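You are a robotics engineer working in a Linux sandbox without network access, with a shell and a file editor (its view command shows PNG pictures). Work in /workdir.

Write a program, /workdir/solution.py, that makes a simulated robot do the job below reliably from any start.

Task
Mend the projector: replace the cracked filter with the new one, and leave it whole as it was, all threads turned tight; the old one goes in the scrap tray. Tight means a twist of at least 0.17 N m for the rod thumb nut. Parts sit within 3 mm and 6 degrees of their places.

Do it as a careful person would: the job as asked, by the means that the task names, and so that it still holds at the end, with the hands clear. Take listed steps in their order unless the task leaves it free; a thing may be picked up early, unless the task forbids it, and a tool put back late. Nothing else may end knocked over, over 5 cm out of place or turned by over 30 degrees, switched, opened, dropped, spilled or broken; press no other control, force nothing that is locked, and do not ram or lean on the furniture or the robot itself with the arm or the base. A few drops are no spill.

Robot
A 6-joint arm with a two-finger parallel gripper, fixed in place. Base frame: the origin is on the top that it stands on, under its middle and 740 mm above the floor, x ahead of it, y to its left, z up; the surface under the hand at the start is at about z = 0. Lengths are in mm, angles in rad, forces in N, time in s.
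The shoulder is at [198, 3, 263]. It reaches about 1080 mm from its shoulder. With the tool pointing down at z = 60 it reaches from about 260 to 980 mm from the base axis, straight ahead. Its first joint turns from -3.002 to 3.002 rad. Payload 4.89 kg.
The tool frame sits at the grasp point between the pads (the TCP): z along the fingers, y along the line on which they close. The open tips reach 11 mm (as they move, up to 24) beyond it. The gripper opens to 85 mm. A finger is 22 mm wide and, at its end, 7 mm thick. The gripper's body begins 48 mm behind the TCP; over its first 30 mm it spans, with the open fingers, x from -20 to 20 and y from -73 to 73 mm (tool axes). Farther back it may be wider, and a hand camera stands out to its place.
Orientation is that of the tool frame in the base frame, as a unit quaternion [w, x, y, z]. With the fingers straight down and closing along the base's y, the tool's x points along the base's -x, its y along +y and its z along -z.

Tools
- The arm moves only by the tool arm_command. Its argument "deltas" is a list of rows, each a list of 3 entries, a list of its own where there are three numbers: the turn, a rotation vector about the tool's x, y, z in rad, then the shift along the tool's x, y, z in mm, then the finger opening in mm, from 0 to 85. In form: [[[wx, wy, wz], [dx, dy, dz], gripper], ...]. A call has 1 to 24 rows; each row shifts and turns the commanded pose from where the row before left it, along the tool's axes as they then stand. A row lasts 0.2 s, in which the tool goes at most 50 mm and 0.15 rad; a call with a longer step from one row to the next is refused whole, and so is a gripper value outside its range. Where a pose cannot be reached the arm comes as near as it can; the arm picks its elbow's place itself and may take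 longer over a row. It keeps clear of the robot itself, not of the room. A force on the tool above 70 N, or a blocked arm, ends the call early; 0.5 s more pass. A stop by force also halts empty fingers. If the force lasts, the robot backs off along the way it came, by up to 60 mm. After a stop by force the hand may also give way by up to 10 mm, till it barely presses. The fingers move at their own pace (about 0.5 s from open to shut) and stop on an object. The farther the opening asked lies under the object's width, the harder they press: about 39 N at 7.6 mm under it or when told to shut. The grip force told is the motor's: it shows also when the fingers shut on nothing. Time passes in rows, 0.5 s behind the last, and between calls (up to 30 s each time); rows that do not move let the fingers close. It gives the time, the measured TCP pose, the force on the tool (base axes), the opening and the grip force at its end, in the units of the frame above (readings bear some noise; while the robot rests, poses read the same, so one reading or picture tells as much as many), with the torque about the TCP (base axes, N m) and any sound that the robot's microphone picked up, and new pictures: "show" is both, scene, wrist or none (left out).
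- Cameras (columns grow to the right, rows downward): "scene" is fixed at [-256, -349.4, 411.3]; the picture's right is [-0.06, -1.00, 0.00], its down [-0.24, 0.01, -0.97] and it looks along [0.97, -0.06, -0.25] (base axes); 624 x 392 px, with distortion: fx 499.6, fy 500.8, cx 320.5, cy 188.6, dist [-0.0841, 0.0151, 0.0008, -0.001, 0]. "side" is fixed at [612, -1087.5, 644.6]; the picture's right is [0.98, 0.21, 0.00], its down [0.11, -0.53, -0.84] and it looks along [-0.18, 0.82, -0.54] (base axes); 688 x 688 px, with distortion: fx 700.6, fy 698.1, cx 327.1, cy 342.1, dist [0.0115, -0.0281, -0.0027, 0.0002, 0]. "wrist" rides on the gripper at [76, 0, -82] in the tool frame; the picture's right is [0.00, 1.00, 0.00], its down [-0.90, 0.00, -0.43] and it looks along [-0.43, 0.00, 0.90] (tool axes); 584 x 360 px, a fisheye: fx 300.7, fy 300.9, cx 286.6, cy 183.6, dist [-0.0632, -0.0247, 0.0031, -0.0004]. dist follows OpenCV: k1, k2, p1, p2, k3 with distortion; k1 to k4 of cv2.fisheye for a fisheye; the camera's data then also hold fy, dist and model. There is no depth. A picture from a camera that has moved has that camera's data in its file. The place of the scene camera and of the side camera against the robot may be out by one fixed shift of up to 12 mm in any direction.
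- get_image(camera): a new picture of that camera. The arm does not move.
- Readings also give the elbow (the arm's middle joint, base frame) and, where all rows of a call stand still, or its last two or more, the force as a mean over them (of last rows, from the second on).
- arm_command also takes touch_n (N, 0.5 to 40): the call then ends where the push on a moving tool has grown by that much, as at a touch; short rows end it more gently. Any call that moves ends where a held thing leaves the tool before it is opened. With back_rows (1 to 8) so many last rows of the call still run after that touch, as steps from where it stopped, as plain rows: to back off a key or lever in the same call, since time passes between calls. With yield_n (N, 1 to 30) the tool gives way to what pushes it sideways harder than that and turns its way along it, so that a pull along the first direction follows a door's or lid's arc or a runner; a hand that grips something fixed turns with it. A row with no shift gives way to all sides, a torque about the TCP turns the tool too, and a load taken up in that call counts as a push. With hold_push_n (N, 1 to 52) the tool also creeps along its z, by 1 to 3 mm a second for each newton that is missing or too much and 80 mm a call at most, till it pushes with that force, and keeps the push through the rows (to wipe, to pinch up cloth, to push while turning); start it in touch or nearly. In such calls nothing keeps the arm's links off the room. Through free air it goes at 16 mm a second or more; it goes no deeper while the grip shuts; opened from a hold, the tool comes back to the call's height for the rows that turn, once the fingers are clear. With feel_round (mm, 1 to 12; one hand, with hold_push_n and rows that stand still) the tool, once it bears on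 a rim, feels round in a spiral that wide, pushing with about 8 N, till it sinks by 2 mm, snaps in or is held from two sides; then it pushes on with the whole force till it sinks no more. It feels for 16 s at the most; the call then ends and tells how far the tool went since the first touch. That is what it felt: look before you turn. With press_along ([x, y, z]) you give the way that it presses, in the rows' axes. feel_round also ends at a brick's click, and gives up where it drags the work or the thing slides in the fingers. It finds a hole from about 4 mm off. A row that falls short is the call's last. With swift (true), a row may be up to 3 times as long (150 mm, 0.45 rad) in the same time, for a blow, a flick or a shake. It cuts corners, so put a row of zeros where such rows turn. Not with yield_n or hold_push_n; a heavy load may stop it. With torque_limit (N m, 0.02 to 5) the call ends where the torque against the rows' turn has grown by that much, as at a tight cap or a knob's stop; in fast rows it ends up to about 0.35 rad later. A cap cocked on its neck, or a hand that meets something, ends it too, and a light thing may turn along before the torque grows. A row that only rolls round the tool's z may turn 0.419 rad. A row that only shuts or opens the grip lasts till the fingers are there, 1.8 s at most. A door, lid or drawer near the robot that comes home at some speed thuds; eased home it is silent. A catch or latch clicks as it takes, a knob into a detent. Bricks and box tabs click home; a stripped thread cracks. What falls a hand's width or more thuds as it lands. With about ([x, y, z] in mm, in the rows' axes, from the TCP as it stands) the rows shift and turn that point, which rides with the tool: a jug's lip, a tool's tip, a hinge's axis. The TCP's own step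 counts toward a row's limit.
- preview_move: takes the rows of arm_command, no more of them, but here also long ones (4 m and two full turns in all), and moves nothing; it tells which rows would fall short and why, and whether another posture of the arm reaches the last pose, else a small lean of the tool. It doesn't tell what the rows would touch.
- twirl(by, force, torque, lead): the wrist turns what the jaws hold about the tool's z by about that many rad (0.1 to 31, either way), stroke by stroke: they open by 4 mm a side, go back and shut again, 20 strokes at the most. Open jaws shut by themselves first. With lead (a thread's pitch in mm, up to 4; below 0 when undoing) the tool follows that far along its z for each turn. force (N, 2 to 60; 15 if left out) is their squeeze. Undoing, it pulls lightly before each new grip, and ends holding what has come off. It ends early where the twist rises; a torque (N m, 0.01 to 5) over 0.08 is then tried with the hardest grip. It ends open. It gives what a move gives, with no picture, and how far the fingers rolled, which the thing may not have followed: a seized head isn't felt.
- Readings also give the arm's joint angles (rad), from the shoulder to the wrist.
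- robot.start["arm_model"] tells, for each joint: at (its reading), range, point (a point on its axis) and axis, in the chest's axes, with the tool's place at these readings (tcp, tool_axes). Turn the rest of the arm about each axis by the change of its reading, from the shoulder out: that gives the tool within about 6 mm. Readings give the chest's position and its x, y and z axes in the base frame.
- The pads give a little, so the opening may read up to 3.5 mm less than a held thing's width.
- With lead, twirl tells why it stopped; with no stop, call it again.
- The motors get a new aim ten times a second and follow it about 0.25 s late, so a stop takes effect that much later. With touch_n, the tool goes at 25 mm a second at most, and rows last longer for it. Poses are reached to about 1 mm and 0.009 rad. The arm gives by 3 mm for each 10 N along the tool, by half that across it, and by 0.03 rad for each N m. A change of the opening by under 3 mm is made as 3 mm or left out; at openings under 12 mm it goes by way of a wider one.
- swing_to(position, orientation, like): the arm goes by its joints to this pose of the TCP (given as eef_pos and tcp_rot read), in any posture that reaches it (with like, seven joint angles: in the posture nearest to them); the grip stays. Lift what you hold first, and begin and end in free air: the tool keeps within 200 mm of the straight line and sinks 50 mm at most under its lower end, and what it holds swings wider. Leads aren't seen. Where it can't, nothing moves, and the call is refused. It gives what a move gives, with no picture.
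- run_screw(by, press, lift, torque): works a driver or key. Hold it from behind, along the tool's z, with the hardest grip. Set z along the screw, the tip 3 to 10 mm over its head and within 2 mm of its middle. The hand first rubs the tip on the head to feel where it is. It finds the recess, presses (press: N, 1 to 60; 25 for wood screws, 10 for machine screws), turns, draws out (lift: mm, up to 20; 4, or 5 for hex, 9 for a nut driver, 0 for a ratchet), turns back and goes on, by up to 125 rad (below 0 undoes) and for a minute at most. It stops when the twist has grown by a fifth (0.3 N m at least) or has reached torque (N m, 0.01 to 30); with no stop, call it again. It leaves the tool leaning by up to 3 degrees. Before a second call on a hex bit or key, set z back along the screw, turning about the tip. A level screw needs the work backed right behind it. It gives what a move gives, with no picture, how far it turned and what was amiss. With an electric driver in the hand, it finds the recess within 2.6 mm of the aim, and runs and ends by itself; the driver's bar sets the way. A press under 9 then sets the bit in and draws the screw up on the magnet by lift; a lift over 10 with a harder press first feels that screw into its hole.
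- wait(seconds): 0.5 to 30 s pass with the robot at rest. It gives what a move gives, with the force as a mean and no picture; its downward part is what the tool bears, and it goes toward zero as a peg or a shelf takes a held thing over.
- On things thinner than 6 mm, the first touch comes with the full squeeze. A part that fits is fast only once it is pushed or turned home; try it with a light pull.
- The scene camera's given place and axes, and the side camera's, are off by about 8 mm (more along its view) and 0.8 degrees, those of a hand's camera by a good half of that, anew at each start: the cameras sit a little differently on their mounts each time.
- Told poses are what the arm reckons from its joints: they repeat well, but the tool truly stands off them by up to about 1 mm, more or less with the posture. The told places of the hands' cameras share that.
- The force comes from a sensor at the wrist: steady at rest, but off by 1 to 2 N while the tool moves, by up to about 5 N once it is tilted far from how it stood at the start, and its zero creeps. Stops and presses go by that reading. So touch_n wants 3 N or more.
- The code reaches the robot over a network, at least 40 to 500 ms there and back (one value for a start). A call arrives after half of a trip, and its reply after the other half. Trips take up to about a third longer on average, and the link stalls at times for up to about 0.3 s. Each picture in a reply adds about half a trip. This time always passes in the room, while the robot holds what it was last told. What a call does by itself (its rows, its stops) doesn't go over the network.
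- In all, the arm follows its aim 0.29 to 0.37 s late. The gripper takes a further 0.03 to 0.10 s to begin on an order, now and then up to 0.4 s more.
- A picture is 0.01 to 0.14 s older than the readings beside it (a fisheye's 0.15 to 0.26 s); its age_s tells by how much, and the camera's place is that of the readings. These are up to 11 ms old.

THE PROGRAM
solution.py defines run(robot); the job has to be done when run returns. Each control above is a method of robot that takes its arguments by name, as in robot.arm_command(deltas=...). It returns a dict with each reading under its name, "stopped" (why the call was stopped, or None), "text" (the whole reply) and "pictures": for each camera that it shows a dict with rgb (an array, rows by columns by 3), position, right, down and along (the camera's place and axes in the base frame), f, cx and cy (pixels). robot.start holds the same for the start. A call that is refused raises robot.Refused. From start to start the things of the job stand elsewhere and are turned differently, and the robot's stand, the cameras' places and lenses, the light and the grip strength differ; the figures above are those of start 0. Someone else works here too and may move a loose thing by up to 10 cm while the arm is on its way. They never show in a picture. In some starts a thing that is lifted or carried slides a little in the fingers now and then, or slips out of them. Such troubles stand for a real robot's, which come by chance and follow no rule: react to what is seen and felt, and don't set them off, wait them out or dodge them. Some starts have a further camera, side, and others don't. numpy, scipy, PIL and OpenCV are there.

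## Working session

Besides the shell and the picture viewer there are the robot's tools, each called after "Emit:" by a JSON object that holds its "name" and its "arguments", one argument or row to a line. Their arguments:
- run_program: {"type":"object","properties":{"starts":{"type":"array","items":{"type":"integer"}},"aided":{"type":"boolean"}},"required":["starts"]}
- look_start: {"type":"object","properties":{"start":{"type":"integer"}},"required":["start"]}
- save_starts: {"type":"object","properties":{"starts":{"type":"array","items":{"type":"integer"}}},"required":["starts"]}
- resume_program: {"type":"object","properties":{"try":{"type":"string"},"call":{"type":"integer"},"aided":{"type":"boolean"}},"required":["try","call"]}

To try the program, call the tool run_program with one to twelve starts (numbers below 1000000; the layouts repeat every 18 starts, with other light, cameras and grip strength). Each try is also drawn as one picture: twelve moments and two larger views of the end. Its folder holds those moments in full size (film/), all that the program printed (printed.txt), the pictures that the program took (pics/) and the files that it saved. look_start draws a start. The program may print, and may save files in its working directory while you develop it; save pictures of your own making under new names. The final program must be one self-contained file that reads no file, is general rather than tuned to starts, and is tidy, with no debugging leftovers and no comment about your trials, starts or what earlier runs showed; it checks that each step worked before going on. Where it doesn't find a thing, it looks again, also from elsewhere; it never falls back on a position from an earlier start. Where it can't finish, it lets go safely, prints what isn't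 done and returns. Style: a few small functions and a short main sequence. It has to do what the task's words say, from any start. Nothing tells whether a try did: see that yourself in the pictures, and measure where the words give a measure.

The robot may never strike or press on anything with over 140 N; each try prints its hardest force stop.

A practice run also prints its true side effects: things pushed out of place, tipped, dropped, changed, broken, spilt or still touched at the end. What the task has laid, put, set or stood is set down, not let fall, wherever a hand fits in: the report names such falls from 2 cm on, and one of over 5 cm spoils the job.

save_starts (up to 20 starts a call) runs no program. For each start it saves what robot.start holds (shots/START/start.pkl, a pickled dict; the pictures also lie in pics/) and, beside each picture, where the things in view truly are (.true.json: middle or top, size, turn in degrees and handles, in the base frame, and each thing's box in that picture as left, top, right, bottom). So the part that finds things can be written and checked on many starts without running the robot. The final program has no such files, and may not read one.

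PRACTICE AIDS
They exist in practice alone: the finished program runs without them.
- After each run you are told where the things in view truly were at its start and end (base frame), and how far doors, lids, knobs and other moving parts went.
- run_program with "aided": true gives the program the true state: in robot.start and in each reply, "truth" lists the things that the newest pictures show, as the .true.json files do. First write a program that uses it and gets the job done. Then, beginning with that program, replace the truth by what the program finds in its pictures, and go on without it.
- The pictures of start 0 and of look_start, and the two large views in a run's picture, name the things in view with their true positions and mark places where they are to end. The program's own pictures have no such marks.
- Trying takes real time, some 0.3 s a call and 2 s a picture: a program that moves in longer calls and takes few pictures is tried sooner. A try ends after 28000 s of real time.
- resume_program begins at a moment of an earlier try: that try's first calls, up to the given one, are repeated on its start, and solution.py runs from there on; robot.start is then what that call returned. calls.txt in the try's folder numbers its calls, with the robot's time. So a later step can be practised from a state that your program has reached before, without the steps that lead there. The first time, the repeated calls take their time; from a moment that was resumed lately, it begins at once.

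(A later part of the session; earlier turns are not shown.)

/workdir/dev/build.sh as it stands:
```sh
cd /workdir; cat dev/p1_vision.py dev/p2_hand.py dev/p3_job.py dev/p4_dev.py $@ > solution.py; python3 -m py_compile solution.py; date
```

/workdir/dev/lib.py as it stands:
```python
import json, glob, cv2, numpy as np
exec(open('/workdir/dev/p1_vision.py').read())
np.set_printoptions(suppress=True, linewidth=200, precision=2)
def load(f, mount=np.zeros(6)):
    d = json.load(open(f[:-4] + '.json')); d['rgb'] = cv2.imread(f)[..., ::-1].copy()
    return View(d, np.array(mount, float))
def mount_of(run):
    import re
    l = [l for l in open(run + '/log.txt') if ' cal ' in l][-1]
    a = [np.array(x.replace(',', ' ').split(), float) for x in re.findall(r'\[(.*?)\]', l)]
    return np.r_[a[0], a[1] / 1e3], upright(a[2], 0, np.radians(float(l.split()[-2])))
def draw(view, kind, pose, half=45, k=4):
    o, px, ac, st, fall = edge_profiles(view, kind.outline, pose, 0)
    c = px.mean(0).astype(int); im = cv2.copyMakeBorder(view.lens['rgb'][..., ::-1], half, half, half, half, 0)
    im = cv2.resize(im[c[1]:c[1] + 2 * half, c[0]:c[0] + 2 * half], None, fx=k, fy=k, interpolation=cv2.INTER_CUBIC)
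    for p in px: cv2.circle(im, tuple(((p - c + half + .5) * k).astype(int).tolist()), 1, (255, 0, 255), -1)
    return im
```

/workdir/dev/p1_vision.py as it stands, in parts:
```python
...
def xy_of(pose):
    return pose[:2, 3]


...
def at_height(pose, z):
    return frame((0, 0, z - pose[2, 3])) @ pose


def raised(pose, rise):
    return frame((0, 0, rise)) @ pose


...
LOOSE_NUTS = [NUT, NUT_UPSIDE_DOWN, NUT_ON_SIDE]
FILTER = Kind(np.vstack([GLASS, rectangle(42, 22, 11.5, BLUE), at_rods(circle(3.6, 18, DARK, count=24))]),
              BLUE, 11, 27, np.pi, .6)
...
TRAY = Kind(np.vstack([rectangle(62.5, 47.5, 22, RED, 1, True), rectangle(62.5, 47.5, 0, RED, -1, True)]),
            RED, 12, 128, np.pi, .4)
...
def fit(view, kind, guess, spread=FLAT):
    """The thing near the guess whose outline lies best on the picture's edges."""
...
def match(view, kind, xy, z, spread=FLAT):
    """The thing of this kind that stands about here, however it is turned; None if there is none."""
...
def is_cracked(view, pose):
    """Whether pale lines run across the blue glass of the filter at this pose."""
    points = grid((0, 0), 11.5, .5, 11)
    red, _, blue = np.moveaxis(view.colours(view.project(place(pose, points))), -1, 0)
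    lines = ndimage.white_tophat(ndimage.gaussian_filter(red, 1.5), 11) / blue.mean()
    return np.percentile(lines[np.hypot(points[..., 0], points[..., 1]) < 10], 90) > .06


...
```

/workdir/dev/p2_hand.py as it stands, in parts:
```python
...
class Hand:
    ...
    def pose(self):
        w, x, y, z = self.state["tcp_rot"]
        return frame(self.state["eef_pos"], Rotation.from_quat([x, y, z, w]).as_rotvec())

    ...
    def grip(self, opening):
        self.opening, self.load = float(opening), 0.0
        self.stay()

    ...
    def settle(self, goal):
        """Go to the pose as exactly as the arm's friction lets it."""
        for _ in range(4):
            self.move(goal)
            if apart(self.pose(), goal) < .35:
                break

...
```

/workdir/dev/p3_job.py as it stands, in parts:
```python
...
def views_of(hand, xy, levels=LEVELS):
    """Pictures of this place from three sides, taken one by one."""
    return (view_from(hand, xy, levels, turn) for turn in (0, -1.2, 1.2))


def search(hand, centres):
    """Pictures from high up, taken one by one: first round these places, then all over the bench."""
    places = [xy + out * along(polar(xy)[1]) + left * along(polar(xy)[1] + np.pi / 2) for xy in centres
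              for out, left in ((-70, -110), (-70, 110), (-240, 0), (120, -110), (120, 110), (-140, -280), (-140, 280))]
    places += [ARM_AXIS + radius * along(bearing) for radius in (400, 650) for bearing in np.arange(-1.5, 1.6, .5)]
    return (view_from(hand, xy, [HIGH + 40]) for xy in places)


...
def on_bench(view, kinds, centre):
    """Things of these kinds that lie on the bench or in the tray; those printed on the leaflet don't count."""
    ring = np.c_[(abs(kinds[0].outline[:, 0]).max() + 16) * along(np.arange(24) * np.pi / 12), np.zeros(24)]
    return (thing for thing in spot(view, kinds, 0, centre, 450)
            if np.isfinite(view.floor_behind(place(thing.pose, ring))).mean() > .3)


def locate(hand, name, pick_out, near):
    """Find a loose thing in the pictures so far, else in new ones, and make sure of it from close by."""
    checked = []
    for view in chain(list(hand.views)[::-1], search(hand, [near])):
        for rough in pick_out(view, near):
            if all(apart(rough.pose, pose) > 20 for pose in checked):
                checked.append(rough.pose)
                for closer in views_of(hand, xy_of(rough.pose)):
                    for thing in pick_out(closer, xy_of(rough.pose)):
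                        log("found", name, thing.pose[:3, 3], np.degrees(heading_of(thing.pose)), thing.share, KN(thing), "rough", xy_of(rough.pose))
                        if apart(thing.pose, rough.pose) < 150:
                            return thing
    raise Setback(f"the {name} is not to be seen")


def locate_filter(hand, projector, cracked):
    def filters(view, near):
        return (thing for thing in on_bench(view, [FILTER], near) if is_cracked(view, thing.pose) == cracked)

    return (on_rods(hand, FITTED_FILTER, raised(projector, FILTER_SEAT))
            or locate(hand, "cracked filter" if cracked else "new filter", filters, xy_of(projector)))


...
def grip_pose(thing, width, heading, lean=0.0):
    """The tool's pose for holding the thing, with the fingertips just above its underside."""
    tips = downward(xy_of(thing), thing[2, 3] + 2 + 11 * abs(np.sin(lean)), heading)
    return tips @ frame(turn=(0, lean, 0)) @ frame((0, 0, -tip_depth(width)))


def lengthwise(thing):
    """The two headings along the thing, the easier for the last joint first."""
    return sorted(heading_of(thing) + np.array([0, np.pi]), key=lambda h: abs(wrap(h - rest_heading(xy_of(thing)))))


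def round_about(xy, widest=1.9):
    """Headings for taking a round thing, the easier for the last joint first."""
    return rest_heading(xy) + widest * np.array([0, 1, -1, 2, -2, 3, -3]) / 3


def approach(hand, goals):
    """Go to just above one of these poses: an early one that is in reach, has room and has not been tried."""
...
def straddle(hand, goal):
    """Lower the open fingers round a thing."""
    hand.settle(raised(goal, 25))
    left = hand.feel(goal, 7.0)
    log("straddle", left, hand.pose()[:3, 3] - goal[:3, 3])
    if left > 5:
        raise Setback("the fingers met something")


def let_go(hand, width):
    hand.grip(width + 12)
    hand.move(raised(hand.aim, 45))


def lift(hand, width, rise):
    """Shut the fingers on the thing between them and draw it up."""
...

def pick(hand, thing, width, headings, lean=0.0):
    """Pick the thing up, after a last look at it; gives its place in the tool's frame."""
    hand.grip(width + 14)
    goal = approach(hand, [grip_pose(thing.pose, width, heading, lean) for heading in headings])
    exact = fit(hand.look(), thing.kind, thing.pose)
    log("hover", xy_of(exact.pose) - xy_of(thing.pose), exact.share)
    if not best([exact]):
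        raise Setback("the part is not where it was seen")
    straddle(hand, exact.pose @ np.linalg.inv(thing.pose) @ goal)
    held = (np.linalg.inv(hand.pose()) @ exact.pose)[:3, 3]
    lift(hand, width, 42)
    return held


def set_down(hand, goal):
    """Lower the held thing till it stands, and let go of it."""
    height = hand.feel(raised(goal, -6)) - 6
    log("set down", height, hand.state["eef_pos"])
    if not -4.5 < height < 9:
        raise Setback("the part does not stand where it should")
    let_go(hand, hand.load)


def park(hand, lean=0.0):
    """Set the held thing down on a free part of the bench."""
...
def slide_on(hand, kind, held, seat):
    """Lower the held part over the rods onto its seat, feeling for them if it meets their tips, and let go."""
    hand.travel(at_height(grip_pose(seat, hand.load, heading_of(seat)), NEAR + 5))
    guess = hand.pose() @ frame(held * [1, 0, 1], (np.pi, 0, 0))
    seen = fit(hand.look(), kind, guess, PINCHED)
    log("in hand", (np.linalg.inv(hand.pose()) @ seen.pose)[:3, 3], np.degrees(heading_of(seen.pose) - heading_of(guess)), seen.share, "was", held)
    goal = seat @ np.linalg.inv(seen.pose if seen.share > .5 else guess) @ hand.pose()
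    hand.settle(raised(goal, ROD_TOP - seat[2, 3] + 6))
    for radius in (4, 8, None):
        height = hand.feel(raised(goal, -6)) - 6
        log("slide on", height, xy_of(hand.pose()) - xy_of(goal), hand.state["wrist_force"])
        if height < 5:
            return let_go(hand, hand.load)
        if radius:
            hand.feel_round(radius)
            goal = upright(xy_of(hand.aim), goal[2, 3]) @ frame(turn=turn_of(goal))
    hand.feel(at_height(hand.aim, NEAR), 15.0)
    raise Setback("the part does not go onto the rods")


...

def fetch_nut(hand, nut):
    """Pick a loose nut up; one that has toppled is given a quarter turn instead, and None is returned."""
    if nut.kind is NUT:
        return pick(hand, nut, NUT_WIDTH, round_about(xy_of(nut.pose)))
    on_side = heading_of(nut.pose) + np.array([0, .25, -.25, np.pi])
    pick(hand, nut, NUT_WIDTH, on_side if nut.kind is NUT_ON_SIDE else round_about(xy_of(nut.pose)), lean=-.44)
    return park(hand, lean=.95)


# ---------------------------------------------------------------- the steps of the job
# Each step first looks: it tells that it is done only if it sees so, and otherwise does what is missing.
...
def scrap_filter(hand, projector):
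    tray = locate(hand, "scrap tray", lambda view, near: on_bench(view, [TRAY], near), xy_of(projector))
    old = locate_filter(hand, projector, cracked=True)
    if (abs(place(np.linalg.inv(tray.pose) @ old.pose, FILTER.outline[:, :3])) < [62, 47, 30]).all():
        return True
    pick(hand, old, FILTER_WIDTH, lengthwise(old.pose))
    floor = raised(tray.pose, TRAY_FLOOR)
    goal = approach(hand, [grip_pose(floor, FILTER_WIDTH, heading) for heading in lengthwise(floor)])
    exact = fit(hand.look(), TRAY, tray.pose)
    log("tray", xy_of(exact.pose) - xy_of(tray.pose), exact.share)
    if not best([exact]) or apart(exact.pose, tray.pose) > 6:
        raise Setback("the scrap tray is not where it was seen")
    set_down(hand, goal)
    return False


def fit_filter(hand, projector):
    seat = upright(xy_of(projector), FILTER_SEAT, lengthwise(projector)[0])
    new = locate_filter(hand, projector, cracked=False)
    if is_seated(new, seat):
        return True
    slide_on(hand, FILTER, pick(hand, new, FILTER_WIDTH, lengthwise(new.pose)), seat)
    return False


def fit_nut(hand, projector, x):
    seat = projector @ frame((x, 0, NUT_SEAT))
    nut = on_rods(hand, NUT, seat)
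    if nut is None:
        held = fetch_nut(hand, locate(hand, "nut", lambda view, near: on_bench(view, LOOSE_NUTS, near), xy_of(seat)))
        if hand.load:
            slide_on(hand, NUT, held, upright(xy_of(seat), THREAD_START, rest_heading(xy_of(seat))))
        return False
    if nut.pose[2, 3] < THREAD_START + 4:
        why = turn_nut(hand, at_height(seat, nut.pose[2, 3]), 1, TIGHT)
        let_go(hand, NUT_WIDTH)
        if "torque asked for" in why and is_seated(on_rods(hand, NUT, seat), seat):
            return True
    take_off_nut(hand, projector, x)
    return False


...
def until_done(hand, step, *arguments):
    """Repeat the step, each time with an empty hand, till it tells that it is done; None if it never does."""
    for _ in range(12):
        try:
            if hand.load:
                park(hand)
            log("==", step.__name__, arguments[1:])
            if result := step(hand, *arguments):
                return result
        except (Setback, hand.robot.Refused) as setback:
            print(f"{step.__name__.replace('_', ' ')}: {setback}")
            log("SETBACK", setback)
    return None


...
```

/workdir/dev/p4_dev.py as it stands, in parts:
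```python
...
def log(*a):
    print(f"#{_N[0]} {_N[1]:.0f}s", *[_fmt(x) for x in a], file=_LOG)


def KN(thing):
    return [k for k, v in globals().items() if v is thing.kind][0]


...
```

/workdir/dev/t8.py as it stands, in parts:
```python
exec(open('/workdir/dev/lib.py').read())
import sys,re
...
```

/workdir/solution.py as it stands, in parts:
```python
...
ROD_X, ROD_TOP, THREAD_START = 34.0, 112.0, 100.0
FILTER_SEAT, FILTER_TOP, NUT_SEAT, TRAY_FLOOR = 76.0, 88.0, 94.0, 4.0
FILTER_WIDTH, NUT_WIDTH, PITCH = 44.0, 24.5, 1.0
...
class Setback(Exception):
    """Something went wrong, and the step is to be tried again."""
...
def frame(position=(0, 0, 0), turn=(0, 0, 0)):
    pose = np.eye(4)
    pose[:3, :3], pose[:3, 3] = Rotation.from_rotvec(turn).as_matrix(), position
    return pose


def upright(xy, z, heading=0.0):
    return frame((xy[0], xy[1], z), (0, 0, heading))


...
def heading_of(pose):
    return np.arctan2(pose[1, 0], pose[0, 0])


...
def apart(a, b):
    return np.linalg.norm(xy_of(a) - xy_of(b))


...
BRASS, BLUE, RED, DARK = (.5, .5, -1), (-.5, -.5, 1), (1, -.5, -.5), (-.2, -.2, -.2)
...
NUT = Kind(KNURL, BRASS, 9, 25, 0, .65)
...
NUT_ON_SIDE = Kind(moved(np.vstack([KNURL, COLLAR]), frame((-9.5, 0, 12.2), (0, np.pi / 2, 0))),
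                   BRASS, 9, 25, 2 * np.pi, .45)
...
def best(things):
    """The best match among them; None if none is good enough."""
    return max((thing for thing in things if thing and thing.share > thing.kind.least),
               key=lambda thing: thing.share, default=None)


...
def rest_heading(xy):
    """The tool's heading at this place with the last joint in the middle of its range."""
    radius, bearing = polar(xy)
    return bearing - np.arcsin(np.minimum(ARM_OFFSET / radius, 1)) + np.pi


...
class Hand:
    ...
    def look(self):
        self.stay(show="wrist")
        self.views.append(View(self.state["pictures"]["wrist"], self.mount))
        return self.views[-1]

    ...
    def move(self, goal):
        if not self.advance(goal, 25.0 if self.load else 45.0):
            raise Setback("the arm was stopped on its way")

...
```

```bash
cd /workdir; python3 - <<'E'
s=open('dev/p3_job.py').read()
s=s.replace('''    set_down(hand, goal)
    hand.tried.pop()
''','''    set_down(hand, goal)
''')
s=s.replace('''    hand.settle(raised(goal, 25))
    left''','''    hand.settle(at_height(goal, hand.aim[2, 3]))
    left''')
s=s.replace("hand.grip(width + 12)","hand.grip(width + 14)")
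s=s.replace('''    """Repeat the step, each time with an empty hand, till it tells that it is done; None if it never does."""
''','''    """Repeat the step, each time with an empty hand, till it tells that it is done; None if it never does."""
    hand.tried.clear()
''')
open('dev/p3_job.py','w').write(s)
s=open('dev/lib.py').read()
s=s.replace("exec(open('/workdir/dev/p1_vision.py').read())","exec(''.join(open(f'/workdir/dev/{p}.py').read() for p in ('p1_vision','p2_hand','p3_job')))\ndef log(*a): pass\ndef KN(thing): return [k for k, v in globals().items() if v is thing.kind][0]")
open('dev/lib.py','w').write(s)
E
cat > dev/t9.py <<'E'
exec(open('/workdir/dev/lib.py').read())
import sys,time
for run in sys.argv[1:]:
    m,proj=mount_of(run if '010' not in run and '009' not in run else 'runs/005_start5'); print(run)
    for f in sorted(glob.glob(run+'/pics/*wrist.png'))[1:]:
        v=load(f,m); out=[]; t0=time.time()
        for kinds in (LOOSE_NUTS,[FILTER],[TRAY]):
            for t in on_bench(v,kinds,v.origin[:2]):
                d=np.linalg.norm(v.origin-t.pose[:3,3])
                ex=''
                if kinds is LOOSE_NUTS: ex=' '+'/'.join('%.2f'%(x.share if x else 0) for x in [match(v,k,xy_of(t.pose),0) for k in kinds])
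                if t.kind is FILTER: ex=f" cr={is_cracked(v,t.pose)} z4={fit(v,FILTER,raised(t.pose,4)).share:.2f}"
                out.append(f"{KN(t)} {xy_of(t.pose).round()} d{d:.0f} {t.share:.2f}{ex}")
        print(' ',f[-13:-10],'%.1fs'%(time.time()-t0),' | '.join(out))
E
export OMP_NUM_THREADS=1; python3 dev/t9.py runs/010_start5 > /tmp/a.txt & python3 dev/t9.py runs/005_start0 runs/005_start11 > /tmp/b.txt; wait; cat /tmp/a.txt /tmp/b.txt
```

```text
runs/010_start5
  160 0.5s NUT [ 171. -581.] d264 0.93 0.93/0.71/0.00
  162 0.5s NUT [ 170. -581.] d171 1.00 1.00/0.00/0.00
  164 0.7s NUT [ 171. -581.] d171 1.00 1.00/0.00/0.00 | FILTER [ 213. -442.] d224 0.71 cr=True z4=0.96
  166 0.9s NUT [ 171. -581.] d171 0.98 0.98/0.00/0.00 | FILTER [ 209. -442.] d198 0.75 cr=True z4=0.95
  170 0.6s NUT [ 171. -581.] d171 1.00 1.00/0.00/0.00
  172 0.5s NUT [ 171. -581.] d156 0.98 0.98/0.00/0.00
  174 0.9s NUT [ 171. -581.] d229 1.00 1.00/0.69/0.00 | FILTER [ 212. -444.] d234 0.87 cr=True z4=0.99 | TRAY [ 209. -445.] d233 0.80
  179 0.3s 
  186 0.5s NUT_ON_SIDE [ 170. -581.] d264 0.45 0.00/0.00/0.45
  188 0.5s NUT_ON_SIDE [ 170. -580.] d172 0.56 0.00/0.00/0.73
  190 0.7s NUT_ON_SIDE [ 171. -581.] d172 0.60 0.00/0.00/0.61 | FILTER [ 213. -442.] d223 0.67 cr=True z4=0.96
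  192 0.9s NUT_ON_SIDE [ 169. -581.] d171 0.53 0.00/0.00/0.53 | FILTER [ 209. -442.] d197 0.76 cr=True z4=0.93
  195 0.6s NUT_ON_SIDE [ 170. -580.] d170 0.81 0.00/0.00/0.81
  197 0.5s NUT_ON_SIDE [ 170. -580.] d157 0.64 0.00/0.00/0.64
  199 0.9s NUT_ON_SIDE [ 169. -580.] d230 0.61 0.00/0.00/0.61 | FILTER [ 212. -444.] d235 0.89 cr=True z4=0.99 | TRAY [ 208. -445.] d233 0.80
  205 0.2s 
  212 0.5s NUT_UPSIDE_DOWN [ 171. -579.] d264 1.00 0.94/1.00/0.00
  214 0.5s NUT_UPSIDE_DOWN [ 171. -579.] d171 1.00 0.00/1.00/0.00
  216 0.7s NUT_UPSIDE_DOWN [ 171. -579.] d171 0.98 0.00/0.98/0.00 | FILTER [ 213. -442.] d223 0.67 cr=True z4=0.96
  218 0.8s NUT_UPSIDE_DOWN [ 171. -579.] d171 1.00 0.00/1.00/0.47 | FILTER [ 209. -442.] d197 0.77 cr=True z4=0.96
  221 0.6s NUT_UPSIDE_DOWN [ 171. -579.] d171 1.00 0.00/1.00/0.00
  223 0.5s NUT_UPSIDE_DOWN [ 171. -579.] d156 0.98 0.00/0.98/0.00
  225 0.9s NUT_UPSIDE_DOWN [ 171. -579.] d229 0.98 0.00/0.98/0.60 | FILTER [ 212. -444.] d234 0.84 cr=True z4=0.99 | TRAY [ 209. -445.] d232 0.80
  231 0.2s 
  238 0.5s NUT_ON_SIDE [ 172. -581.] d264 0.60 0.00/0.00/0.60
  240 0.5s NUT_ON_SIDE [ 121. -506.] d162 0.45 0.00/0.00/0.64
  242 0.6s FILTER [ 213. -442.] d224 0.71 cr=True z4=0.97
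  244 0.8s NUT_ON_SIDE [ 121. -506.] d206 0.89 0.00/0.00/0.90 | FILTER [ 209. -442.] d199 0.81 cr=True z4=0.93
  247 0.6s NUT_ON_SIDE [ 121. -506.] d208 0.92 0.00/0.00/0.92
  249 0.3s 
  251 0.9s NUT_ON_SIDE [ 122. -507.] d204 0.71 0.00/0.00/0.73 | FILTER [ 212. -444.] d235 0.88 cr=True z4=0.99 | TRAY [ 209. -445.] d233 0.77
  257 0.5s NUT_ON_SIDE [ 121. -506.] d131 0.54 0.00/0.00/0.73
  264 0.5s NUT_ON_SIDE [ 121. -506.] d258 0.49 0.00/0.00/0.49
  266 0.7s NUT_ON_SIDE [ 121. -506.] d172 0.86 0.00/0.00/0.86 | TRAY [ 209. -445.] d175 1.00
  268 0.8s NUT_ON_SIDE [ 121. -506.] d170 0.83 0.00/0.00/0.83 | NUT [ 148. -333.] d235 0.97 0.97/0.00/0.49
  270 0.9s NUT_ON_SIDE [ 121. -506.] d172 0.72 0.00/0.00/0.72 | NUT [ 148. -334.] d222 0.90 0.90/0.00/0.00 | FILTER [ 210. -444.] d159 0.95 cr=True z4=0.93
  273 0.6s NUT_ON_SIDE [ 121. -506.] d171 0.61 0.00/0.00/0.60
  275 0.7s NUT_ON_SIDE [ 121. -507.] d156 0.91 0.00/0.00/0.91 | FILTER [ 213. -445.] d179 0.87 cr=True z4=0.94
  277 0.9s NUT_ON_SIDE [ 121. -506.] d228 0.85 0.00/0.00/0.85 | NUT [ 148. -333.] d238 1.00 1.00/0.69/0.00 | FILTER [ 213. -446.] d256 0.91 cr=True z4=0.98 | TRAY [ 211. -445.] d255 0.73
  282 0.7s NUT_ON_SIDE [ 120. -508.] d162 0.90 0.00/0.00/0.90 | TRAY [ 209. -444.] d149 0.73
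  290 0.3s 
runs/005_start0
  003 2.0s FILTER [ 532. -509.] d481 1.00 cr=False z4=1.00 | TRAY [ 675. -375.] d491 0.80
  006 1.5s FILTER [ 532. -509.] d396 0.99 cr=False z4=0.99 | TRAY [ 678. -377.] d378 0.81
  009 0.7s FILTER [ 532. -509.] d329 0.96 cr=False z4=0.94 | TRAY [ 675. -374.] d259 1.00
  011 0.6s FILTER [ 532. -509.] d376 0.99 cr=False z4=0.98 | TRAY [ 678. -376.] d321 0.81
  014 1.2s FILTER [ 532. -509.] d377 0.97 cr=False z4=0.98 | TRAY [ 678. -377.] d323 0.81
  016 1.3s FILTER [ 532. -509.] d327 0.71 cr=False z4=0.70 | TRAY [ 677. -376.] d341 0.55
  019 1.2s FILTER [ 532. -508.] d325 1.00 cr=False z4=1.00 | TRAY [ 677. -377.] d340 0.55
  021 1.3s TRAY [ 676. -374.] d280 0.77
  023 1.1s TRAY [ 680. -379.] d300 0.70
  044 1.1s TRAY [ 675. -375.] d261 1.00
  072 1.6s NUT [ 449. -405.] d252 0.85 0.85/0.00/0.00 | TRAY [ 677. -377.] d285 0.67
  083 0.9s FILTER [ 532. -509.] d316 0.98 cr=False z4=0.94 | TRAY [ 676. -374.] d264 1.00
  094 1.5s NUT [ 449. -405.] d286 1.00 1.00/0.70/0.49 | FILTER [ 532. -509.] d360 0.92 cr=False z4=0.92
  098 0.9s NUT [ 450. -405.] d256 0.99 0.99/0.68/0.49 | FILTER [ 532. -509.] d268 0.99 cr=False z4=0.85
  110 1.2s NUT_ON_SIDE [ 449. -406.] d258 0.47 0.00/0.00/0.50 | FILTER [ 532. -509.] d263 1.00 cr=False z4=0.94 | FILTER [ 679. -374.] d330 0.94 cr=True z4=0.99 | TRAY [ 676. -375.] d328 0.64
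  115 0.6s NUT [ 449. -405.] d195 0.95 0.95/0.67/0.00 | FILTER [ 532. -508.] d170 0.98 cr=False z4=0.60
  124 1.3s NUT [ 449. -405.] d287 0.97 0.97/0.67/0.47
  133 0.8s NUT [ 449. -405.] d264 0.94 0.94/0.70/0.00 | FILTER [ 681. -376.] d383 0.95 cr=True z4=0.98 | TRAY [ 678. -376.] d380 0.52
  138 0.8s NUT [ 392. -324.] d155 1.00 1.00/0.92/0.00
  145 0.9s NUT [ 392. -324.] d253 1.00 1.00/1.00/0.00 | FILTER [ 681. -376.] d381 0.94 cr=True z4=0.98 | TRAY [ 677. -375.] d378 0.52
  150 0.7s NUT [ 392. -324.] d172 0.94 0.94/0.00/0.00 | NUT [ 409. -195.] d174 0.98 0.98/0.66/0.00
  158 0.9s 
  169 0.9s 
  175 1.0s NUT [ 409. -195.] d263 1.00 1.00/0.92/0.00
  179 0.9s NUT [ 409. -195.] d172 0.98 0.98/0.66/0.00
  187 0.9s 
  200 1.1s FILTER [ 681. -378.] d366 0.85 cr=True z4=0.89
runs/005_start11
  005 1.8s FILTER [ 336. -299.] d512 1.00 cr=False z4=0.97 | TRAY [ 262. -444.] d490 0.80
  007 1.3s FILTER [ 336. -298.] d344 1.00 cr=False z4=0.99 | TRAY [ 262. -446.] d387 0.81
  010 0.6s TRAY [ 263. -442.] d264 1.00
  012 0.9s TRAY [ 263. -445.] d331 0.81
  015 1.5s FILTER [ 336. -298.] d262 0.99 cr=False z4=0.84 | TRAY [ 263. -446.] d333 0.81
  017 1.5s FILTER [ 336. -298.] d313 0.99 cr=False z4=0.97
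  020 2.0s FILTER [ 337. -299.] d313 0.75 cr=False z4=0.74 | TRAY [ 262. -443.] d347 0.73
  022 1.3s FILTER [ 337. -299.] d306 0.95 cr=False z4=0.90 | TRAY [ 263. -443.] d285 0.80
  024 1.3s FILTER [ 337. -299.] d293 0.96 cr=False z4=0.88 | TRAY [ 262. -453.] d308 0.67
  043 1.4s FILTER [ 338. -299.] d302 0.94 cr=False z4=0.91 | TRAY [ 263. -444.] d261 0.90
  069 1.8s FILTER [ 337. -299.] d287 0.97 cr=False z4=0.83
  083 1.4s NUT [ 128. -418.] d277 0.81 0.81/0.00/0.49 | FILTER [ 337. -299.] d283 0.99 cr=False z4=0.94 | TRAY [ 263. -443.] d264 1.00
  096 1.3s FILTER [ 336. -299.] d284 0.99 cr=False z4=0.92
  100 1.1s NUT [ 128. -417.] d223 1.00 1.00/0.70/0.46 | NUT [  91. -334.] d245 1.00 1.00/0.66/0.47
  112 2.5s NUT [  90. -334.] d332 0.99 0.99/0.67/0.61 | NUT [ 127. -418.] d346 0.82 0.82/0.00/0.78 | FILTER [ 336. -298.] d265 1.00 cr=False z4=0.92 | FILTER [ 261. -447.] d327 0.98 cr=True z4=0.98 | TRAY [ 262. -446.] d326 0.81
  116 1.4s FILTER [ 337. -298.] d170 0.93 cr=False z4=0.37
  124 1.9s 
  137 1.3s NUT [  91. -334.] d254 1.00 1.00/1.00/0.00 | NUT [ 128. -417.] d264 0.98 0.98/0.92/0.00 | FILTER [ 265. -445.] d311 0.98 cr=True z4=0.99 | TRAY [ 263. -443.] d310 0.59
  141 1.4s NUT [  91. -334.] d162 1.00 1.00/0.00/0.00 | NUT [ 128. -418.] d172 0.78 0.78/0.00/0.00 | FILTER [ 266. -447.] d224 0.86 cr=True z4=0.98
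  150 1.3s NUT [  90. -334.] d280 0.75 0.75/0.00/0.57
  163 1.3s NUT_ON_SIDE [ 565. -139.] d464 0.46 0.00/0.00/0.00 | FILTER [ 264. -447.] d319 0.93 cr=True z4=0.94
  168 1.8s NUT [  90. -333.] d429 1.00 1.00/1.00/0.56 | NUT_ON_SIDE [ 250. -337.] d460 0.55 0.00/0.00/0.55 | FILTER [ 263. -445.] d495 0.99 cr=True z4=0.99
  173 0.9s NUT [  91. -334.] d266 0.96 0.96/0.88/0.00 | FILTER [ 266. -447.] d382 0.94 cr=True z4=0.93
  182 1.0s NUT [  90. -334.] d314 1.00 1.00/1.00/0.53 | FILTER [ 264. -446.] d400 0.98 cr=True z4=0.97
  188 0.9s NUT [  91. -333.] d279 1.00 1.00/0.86/0.46 | FILTER [ 264. -446.] d331 0.99 cr=True z4=0.99 | TRAY [ 262. -451.] d333 0.67
  197 1.0s NUT [  91. -334.] d276 1.00 1.00/1.00/0.47 | FILTER [ 265. -447.] d372 0.98 cr=True z4=0.98
  203 1.1s NUT [  91. -334.] d261 0.94 0.94/0.67/0.00 | FILTER [ 264. -446.] d316 0.99 cr=True z4=0.99 | TRAY [ 262. -445.] d315 0.70
  212 1.0s NUT [  91. -334.] d275 1.00 1.00/1.00/0.47 | FILTER [ 265. -447.] d371 0.98 cr=True z4=0.98
  218 0.9s NUT [  91. -334.] d272 1.00 1.00/0.92/0.00 | FILTER [ 264. -446.] d325 0.99 cr=True z4=0.99 | TRAY [ 262. -445.] d324 0.73
  227 1.4s NUT [  90. -334.] d293 1.00 1.00/1.00/0.54 | FILTER [ 264. -446.] d384 0.97 cr=True z4=0.98
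  234 1.0s NUT [  91. -333.] d265 0.98 0.98/0.81/0.00 | FILTER [ 264. -446.] d319 0.99 cr=True z4=0.99 | TRAY [ 262. -445.] d318 0.73
```

```bash
cd /workdir; python3 - <<'E'
s=open('dev/p3_job.py').read()
old=s[s.index('def locate(hand'):s.index('def locate_filter')]
new='''def locate(hand, name, pick_out, near):
    """Find a loose thing in the pictures so far, else in new ones, and look from close by till two views agree."""
    checked = []
    for view in chain(list(hand.views)[::-1], search(hand, [near])):
        for thing in pick_out(view, near):
            if any(apart(thing.pose, pose) < 20 for pose in checked):
                continue
            checked.append(thing.pose)
            for closer in views_of(hand, xy_of(thing.pose)):
                again = next(pick_out(closer, xy_of(thing.pose)), None)
                log("found", name, again and (again.pose[:3, 3], np.degrees(heading_of(again.pose)), again.share, KN(again)), "rough", xy_of(thing.pose))
                if again and apart(again.pose, thing.pose) < thing.kind.diameter / 6:
                    return again
                thing = again or thing
    raise Setback(f"the {name} is not to be seen")


'''
s=s.replace(old,new)
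old=s[s.index('def pick(hand'):s.index('def set_down')]
new='''def hover(hand, thing, goals):
    """Approach one of these poses at the thing and look again; gives the thing as now seen, and the pose with it."""
    goal = approach(hand, goals)
    view, kinds = hand.look(), LOOSE_NUTS if thing.kind.colour == BRASS else [thing.kind]
    for rise in (0, TRAY_FLOOR):
        seen = best(fit(view, kind, raised(thing.pose, rise)) for kind in kinds)
        log("hover", rise, seen and (xy_of(seen.pose) - xy_of(thing.pose), seen.share, KN(seen)))
        if seen and apart(seen.pose, thing.pose) < 8:
            return seen, seen.pose @ np.linalg.inv(thing.pose) @ goal
    raise Setback("the thing is not where it was seen")


def holds_on(thing):
    """The ways of gripping the thing; a toppled nut is taken with the hand leaning, so that it can be turned up."""
    if thing.kind.colour == BLUE:
        return [grip_pose(thing.pose, FILTER_WIDTH, heading) for heading in lengthwise(thing.pose)]
    on_side = heading_of(thing.pose) + np.array([0, .25, -.25, np.pi])
    return [grip_pose(thing.pose, NUT_WIDTH, heading, 0 if thing.kind is NUT else -.44)
            for heading in (on_side if thing.kind is NUT_ON_SIDE else round_about(xy_of(thing.pose)))]


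def pick(hand, thing, width):
    """Pick the thing up; gives it with its pose in the tool's frame."""
    hand.grip(width + 14)
    seen, goal = hover(hand, thing, holds_on(thing))
    if seen.kind is not thing.kind:
        seen, goal = hover(hand, seen, holds_on(seen))
    straddle(hand, goal)
    held = seen._replace(pose=np.linalg.inv(hand.pose()) @ seen.pose)
    lift(hand, width, 42)
    return held


'''
s=s.replace(old,new)
s=s.replace("frame(held * [1, 0, 1], (np.pi, 0, 0))","frame(held.pose[:3, 3] * [1, 0, 1], (np.pi, 0, 0))").replace('seen.share, "was", held)','seen.share, "was", held.pose[:3, 3])')
old=s[s.index('def fetch_nut'):s.index('# ---------------------------------------------------------------- the steps')]
s=s.replace(old,'')
old=s[s.index('    pick(hand, old, FILTER'):s.index('def fit_filter')]
new='''    pick(hand, old, FILTER_WIDTH)
    floor = raised(tray.pose, TRAY_FLOOR)
    set_down(hand, hover(hand, tray, [grip_pose(floor, FILTER_WIDTH, heading) for heading in lengthwise(floor)])[1])
    return False


'''
s=s.replace(old,new)
s=s.replace("pick(hand, new, FILTER_WIDTH, lengthwise(new.pose))","pick(hand, new, FILTER_WIDTH)")
old=s[s.index('        held = fetch_nut('):s.index('    if nut.pose[2, 3] < THREAD_START + 4')]
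new='''        loose = locate(hand, "nut", lambda view, near: on_bench(view, LOOSE_NUTS, near), xy_of(seat))
        held = pick(hand, loose, NUT_WIDTH)
        if held.kind is NUT:
            slide_on(hand, NUT, held, upright(xy_of(seat), THREAD_START, rest_heading(xy_of(seat))))
        else:
            park(hand, lean=.95)
        return False
'''
s=s.replace(old,new)
s=s.replace('''def set_down(hand, goal):
    """Lower the held thing till it stands, and let go of it."""
''','''def set_down(hand, goal):
    """Lower the held thing till it stands, and let go of it."""
    hand.move(at_height(goal, hand.aim[2, 3]))
''')
open('dev/p3_job.py','w').write(s)
E
sh dev/build.sh; python3 -m pyflakes solution.py 2>&1 | head
```

```text
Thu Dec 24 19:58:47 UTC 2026
python3.13: No module named pyflakes
```

Emit:
{"name": "run_program", "arguments": {
  "starts": [6,9,12,17,10,5]
}}

```text
start 6: the program ran to its end; ended at 1904 s after 1072 calls; force stops 0; side effects: none; picture: runs/011_start6/film.png
truly, at the start (base frame, mm): grating plate middle [524.0, -300.0, 49.0], turned -45.0 degrees; lens plate middle [524.0, -300.0, 67.0], turned -45.0 degrees; new filter middle [592.0, -248.0, 9.0], turned 146.0 degrees; rod thumb nut middle [500.0, -276.0, 102.0], turned -45.0 degrees; rod thumb nut middle [548.0, -324.0, 102.0], turned -45.0 degrees; cracked filter middle [524.0, -300.0, 85.0], turned -45.0 degrees; scrap tray top [676.0, -375.0, 4.0], turned -45.0 degrees; red plug middle [407.0, -14.0, 8.0], turned -45.0 degrees; green plug middle [375.0, 20.0, 8.0], turned -45.0 degrees; yellow plug middle [342.0, 53.0, 8.0], turned -45.0 degrees; projector leaflet middle [728.0, -150.0, 133.0], turned -43.0 degrees
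truly, at the end (base frame, mm): grating plate middle [619.0, -475.0, 9.0], turned 7.0 degrees; lens plate middle [555.0, -543.0, 9.0], turned -58.0 degrees; new filter middle [524.0, -301.0, 49.0], turned 135.0 degrees; rod thumb nut middle [460.0, -418.0, 8.0], turned 31.0 degrees; rod thumb nut middle [547.0, -455.0, 8.0], turned 66.0 degrees; cracked filter middle [524.0, -300.0, 67.0], turned 135.0 degrees; scrap tray top [676.0, -375.0, 4.0], turned -45.0 degrees; scrap tray middle [676.0, -375.0, 11.0], turned -45.0 degrees; projector leaflet middle [728.0, -150.0, 133.0], turned -43.0 degrees; red plug middle [407.0, -14.0, 8.0], turned -45.0 degrees; green plug middle [375.0, 20.0, 8.0], turned -45.0 degrees
take off nut: the nut does not come off
scrap filter: the thing is not where it was seen
scrap filter: the thing is not where it was seen
scrap filter: the thing is not where it was seen
scrap filter: the thing is not where it was seen
scrap filter: the thing is not where it was seen
scrap filter: the part does not stand where it should
scrap filter: the arm was stopped on its way
fit filter: the part slipped out of the fingers
Not done: fitting the new filter; screwing on the first nut; screwing on the second nut

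start 9: the program ran to its end; ended at 1367 s after 598 calls; force stops 0; side effects: none; picture: runs/011_start9/film.png
truly, at the start (base frame, mm): grating plate middle [258.0, -285.0, 49.0], turned -90.0 degrees; lens plate middle [258.0, -285.0, 67.0], turned -90.0 degrees; new filter middle [122.0, -346.0, 9.0], turned -53.0 degrees; rod thumb nut middle [258.0, -251.0, 101.0], turned -90.0 degrees; rod thumb nut middle [258.0, -319.0, 101.0], turned -90.0 degrees; cracked filter middle [258.0, -285.0, 85.0], turned -90.0 degrees; scrap tray top [313.0, -445.0, 4.0], turned -90.0 degrees
truly, at the end (base frame, mm): grating plate middle [395.0, -206.0, 9.0], turned 157.0 degrees; lens plate middle [381.0, -296.0, 9.0], turned 177.0 degrees; new filter middle [122.0, -346.0, 9.0], turned -53.0 degrees; rod thumb nut middle [208.0, -410.0, 8.0], turned -100.0 degrees; rod thumb nut middle [179.0, -469.0, 8.0], turned -76.0 degrees; cracked filter middle [131.0, -546.0, 9.0], turned -39.0 degrees; scrap tray top [313.0, -445.0, 4.0], turned -90.0 degrees; projector leaflet middle [557.0, -391.0, 133.0], turned -97.0 degrees; scrap tray middle [313.0, -445.0, 11.0], turned -90.0 degrees; red plug middle [378.0, 0.0, 8.0], turned -90.0 degrees; green plug middle [379.0, 47.0, 8.0], turned -90.0 degrees; yellow plug middle [379.0, 94.0, 8.0], turned -90.0 degrees
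scrap filter: the thing is not where it was seen
scrap filter: the thing is not where it was seen
scrap filter: the part could not be lifted
scrap filter: the thing is not where it was seen
scrap filter: the thing is not where it was seen
scrap filter: the thing is not where it was seen
scrap filter: the thing is not where it was seen
scrap filter: the thing is not where it was seen
scrap filter: the thing is not where it was seen
scrap filter: the thing is not where it was seen
scrap filter: the thing is not where it was seen
scrap filter: the thing is not where it was seen
Not done: putting the cracked filter in the tray; fitting the new filter; screwing on the first nut; screwing on the second nut

start 12: the program ran to its end; ended at 1404 s after 648 calls; force stops 0; side effects: none; picture: runs/011_start12/film.png
truly, at the start (base frame, mm): grating plate middle [258.0, -585.0, 49.0], turned -90.0 degrees; lens plate middle [258.0, -585.0, 67.0], turned -90.0 degrees; new filter middle [335.0, -517.0, 9.0], turned 146.0 degrees; rod thumb nut middle [258.0, -551.0, 101.0], turned -90.0 degrees; rod thumb nut middle [258.0, -619.0, 101.0], turned -90.0 degrees; cracked filter middle [258.0, -585.0, 85.0], turned -90.0 degrees; scrap tray top [228.0, -802.0, 4.0], turned -105.0 degrees
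truly, at the end (base frame, mm): grating plate middle [7.0, -737.0, 9.0], turned -171.0 degrees; lens plate middle [106.0, -743.0, 9.0], turned 89.0 degrees; new filter middle [335.0, -517.0, 9.0], turned 146.0 degrees; rod thumb nut middle [158.0, -461.0, 8.0], turned -13.0 degrees; rod thumb nut middle [128.0, -560.0, 8.0], turned 10.0 degrees; cracked filter middle [168.0, -531.0, 9.0], turned 88.0 degrees; scrap tray top [228.0, -803.0, 4.0], turned -105.0 degrees; scrap tray middle [228.0, -803.0, 11.0], turned -105.0 degrees; red plug middle [378.0, -300.0, 8.0], turned -90.0 degrees; projector leaflet middle [544.0, -616.0, 133.0], turned -101.0 degrees; green plug middle [380.0, -253.0, 8.0], turned -90.0 degrees; yellow plug middle [380.0, -206.0, 8.0], turned -90.0 degrees
scrap filter: the thing is not where it was seen
scrap filter: the thing is not where it was seen
scrap filter: the thing is not where it was seen
scrap filter: the part slipped out of the fingers
scrap filter: the part slipped out of the fingers
scrap filter: the thing is not where it was seen
scrap filter: the thing is not where it was seen
scrap filter: the part slipped out of the fingers
scrap filter: the thing is not where it was seen
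scrap filter: the part slipped out of the fingers
scrap filter: the thing is not where it was seen
scrap filter: the part does not stand where it should
withdraw: the part does not stand where it should
Not done: putting the cracked filter in the tray; fitting the new filter; screwing on the first nut; screwing on the second nut

start 17: the program ran to its end; ended at 1428 s after 678 calls; force stops 0; side effects: none; picture: runs/011_start17/film.png
truly, at the start (base frame, mm): grating plate middle [635.0, 108.0, 49.0], turned 0.0 degrees; lens plate middle [635.0, 108.0, 67.0], turned 0.0 degrees; new filter middle [932.0, 160.0, 9.0], turned -151.0 degrees; rod thumb nut middle [601.0, 108.0, 102.0], turned 0.0 degrees; rod thumb nut middle [669.0, 108.0, 102.0], turned 0.0 degrees; cracked filter middle [635.0, 108.0, 85.0], turned 0.0 degrees; scrap tray top [658.0, 208.0, 4.0], turned 178.0 degrees; red plug middle [350.0, 228.0, 8.0], turned 0.0 degrees; green plug middle [303.0, 229.0, 8.0], turned 0.0 degrees; yellow plug middle [256.0, 229.0, 8.0], turned 0.0 degrees; projector leaflet middle [650.0, 404.0, 133.0], turned 2.0 degrees
truly, at the end (base frame, mm): grating plate middle [635.0, 108.0, 49.0], turned 0.0 degrees; lens plate middle [778.0, 20.0, 9.0], turned -96.0 degrees; new filter middle [932.0, 160.0, 9.0], turned -151.0 degrees; rod thumb nut middle [701.0, -22.0, 8.0], turned -143.0 degrees; rod thumb nut middle [609.0, -23.0, 8.0], turned 149.0 degrees; cracked filter middle [529.0, -62.0, 9.0], turned 156.0 degrees; scrap tray top [658.0, 208.0, 4.0], turned 178.0 degrees; scrap tray middle [658.0, 208.0, 11.0], turned 178.0 degrees; projector leaflet middle [650.0, 404.0, 133.0], turned 2.0 degrees
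scrap filter: the thing is not where it was seen
scrap filter: the thing is not where it was seen
scrap filter: the thing is not where it was seen
scrap filter: the thing is not where it was seen
scrap filter: the thing is not where it was seen
scrap filter: the thing is not where it was seen
scrap filter: the thing is not where it was seen
scrap filter: the thing is not where it was seen
scrap filter: the thing is not where it was seen
scrap filter: the thing is not where it was seen
scrap filter: the thing is not where it was seen
scrap filter: the thing is not where it was seen
Not done: putting the cracked filter in the tray; fitting the new filter; screwing on the first nut; screwing on the second nut

start 10: the program ran to its end; ended at 1002 s after 395 calls; force stops 0; side effects: none; picture: runs/011_start10/film.png
truly, at the start (base frame, mm): grating plate middle [158.0, -385.0, 49.0], turned -90.0 degrees; lens plate middle [158.0, -385.0, 67.0], turned -90.0 degrees; new filter middle [189.0, -658.0, 9.0], turned 12.0 degrees; rod thumb nut middle [158.0, -351.0, 101.0], turned -90.0 degrees; rod thumb nut middle [158.0, -419.0, 101.0], turned -90.0 degrees; cracked filter middle [158.0, -385.0, 85.0], turned -90.0 degrees; scrap tray top [57.0, -490.0, 4.0], turned 42.0 degrees; scrap tray middle [57.0, -490.0, 11.0], turned 42.0 degrees
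truly, at the end (base frame, mm): grating plate middle [158.0, -385.0, 49.0], turned -90.0 degrees; lens plate middle [190.0, -589.0, 9.0], turned -95.0 degrees; new filter middle [189.0, -660.0, 9.0], turned 11.0 degrees; rod thumb nut middle [185.0, -491.0, 8.0], turned 6.0 degrees; rod thumb nut middle [158.0, -558.0, 8.0], turned 100.0 degrees; cracked filter middle [66.0, -700.0, 9.0], turned -100.0 degrees; scrap tray top [57.0, -490.0, 4.0], turned 42.0 degrees; scrap tray middle [57.0, -490.0, 11.0], turned 42.0 degrees; projector leaflet middle [346.0, -381.0, 133.0], turned -93.0 degrees
scrap filter: the thing is not where it was seen
scrap filter: the thing is not where it was seen
scrap filter: the part does not stand where it should
scrap filter: the thing is not where it was seen
scrap filter: the part does not stand where it should
scrap filter: something is in the way
scrap filter: the part does not stand where it should
scrap filter: the part does not stand where it should
scrap filter: the part does not stand where it should
scrap filter: the part does not stand where it should
scrap filter: the part does not stand where it should
scrap filter: the part does not stand where it should
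withdraw: the part does not stand where it should
withdraw: the part does not stand where it should
withdraw: the part does not stand where it should
withdraw: the part does not stand where it should
Not done: putting the cracked filter in the tray; fitting the new filter; screwing on the first nut; screwing on the second nut

start 5: the program ran to its end; ended at 1435 s after 866 calls; force stops 5, the hardest at 76 N; side effects: filter worn was dropped, not set down; picture: runs/011_start5/film.png
truly, at the start (base frame, mm): grating plate middle [258.0, -285.0, 49.0], turned -90.0 degrees; lens plate middle [258.0, -285.0, 67.0], turned -90.0 degrees; new filter middle [80.0, -404.0, 9.0], turned -179.0 degrees; rod thumb nut middle [258.0, -251.0, 101.0], turned -90.0 degrees; rod thumb nut middle [258.0, -319.0, 101.0], turned -90.0 degrees; cracked filter middle [258.0, -285.0, 85.0], turned -90.0 degrees; scrap tray top [209.0, -445.0, 4.0], turned -8.0 degrees; projector leaflet middle [467.0, -266.0, 133.0], turned -81.0 degrees; red plug middle [378.0, 0.0, 8.0], turned -90.0 degrees; green plug middle [379.0, 47.0, 8.0], turned -90.0 degrees
truly, at the end (base frame, mm): grating plate middle [160.0, -544.0, 20.0], turned -36.0 degrees; lens plate middle [191.0, -588.0, 9.0], turned -91.0 degrees; new filter middle [80.0, -404.0, 9.0], turned -179.0 degrees; rod thumb nut middle [338.0, -421.0, 8.0], turned 1.0 degrees; rod thumb nut middle [338.0, -498.0, 8.0], turned 94.0 degrees; cracked filter middle [195.0, -409.0, 22.0], turned 130.0 degrees; scrap tray top [210.0, -448.0, 4.0], turned -7.0 degrees; projector leaflet middle [467.0, -266.0, 133.0], turned -81.0 degrees
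scrap filter: the part slipped out of the fingers
scrap filter: the thing is not where it was seen
scrap filter: the thing is not where it was seen
scrap filter: the thing is not where it was seen
scrap filter: the part slipped out of the fingers
scrap filter: the arm was stopped on its way
scrap filter: the arm was stopped on its way
scrap filter: the arm was stopped on its way
scrap filter: the arm was stopped on its way
scrap filter: the arm was stopped on its way
scrap filter: the arm was stopped on its way
scrap filter: the arm was stopped on its way
Not done: putting the cracked filter in the tray; fitting the new filter; screwing on the first nut; screwing on the second nut
```

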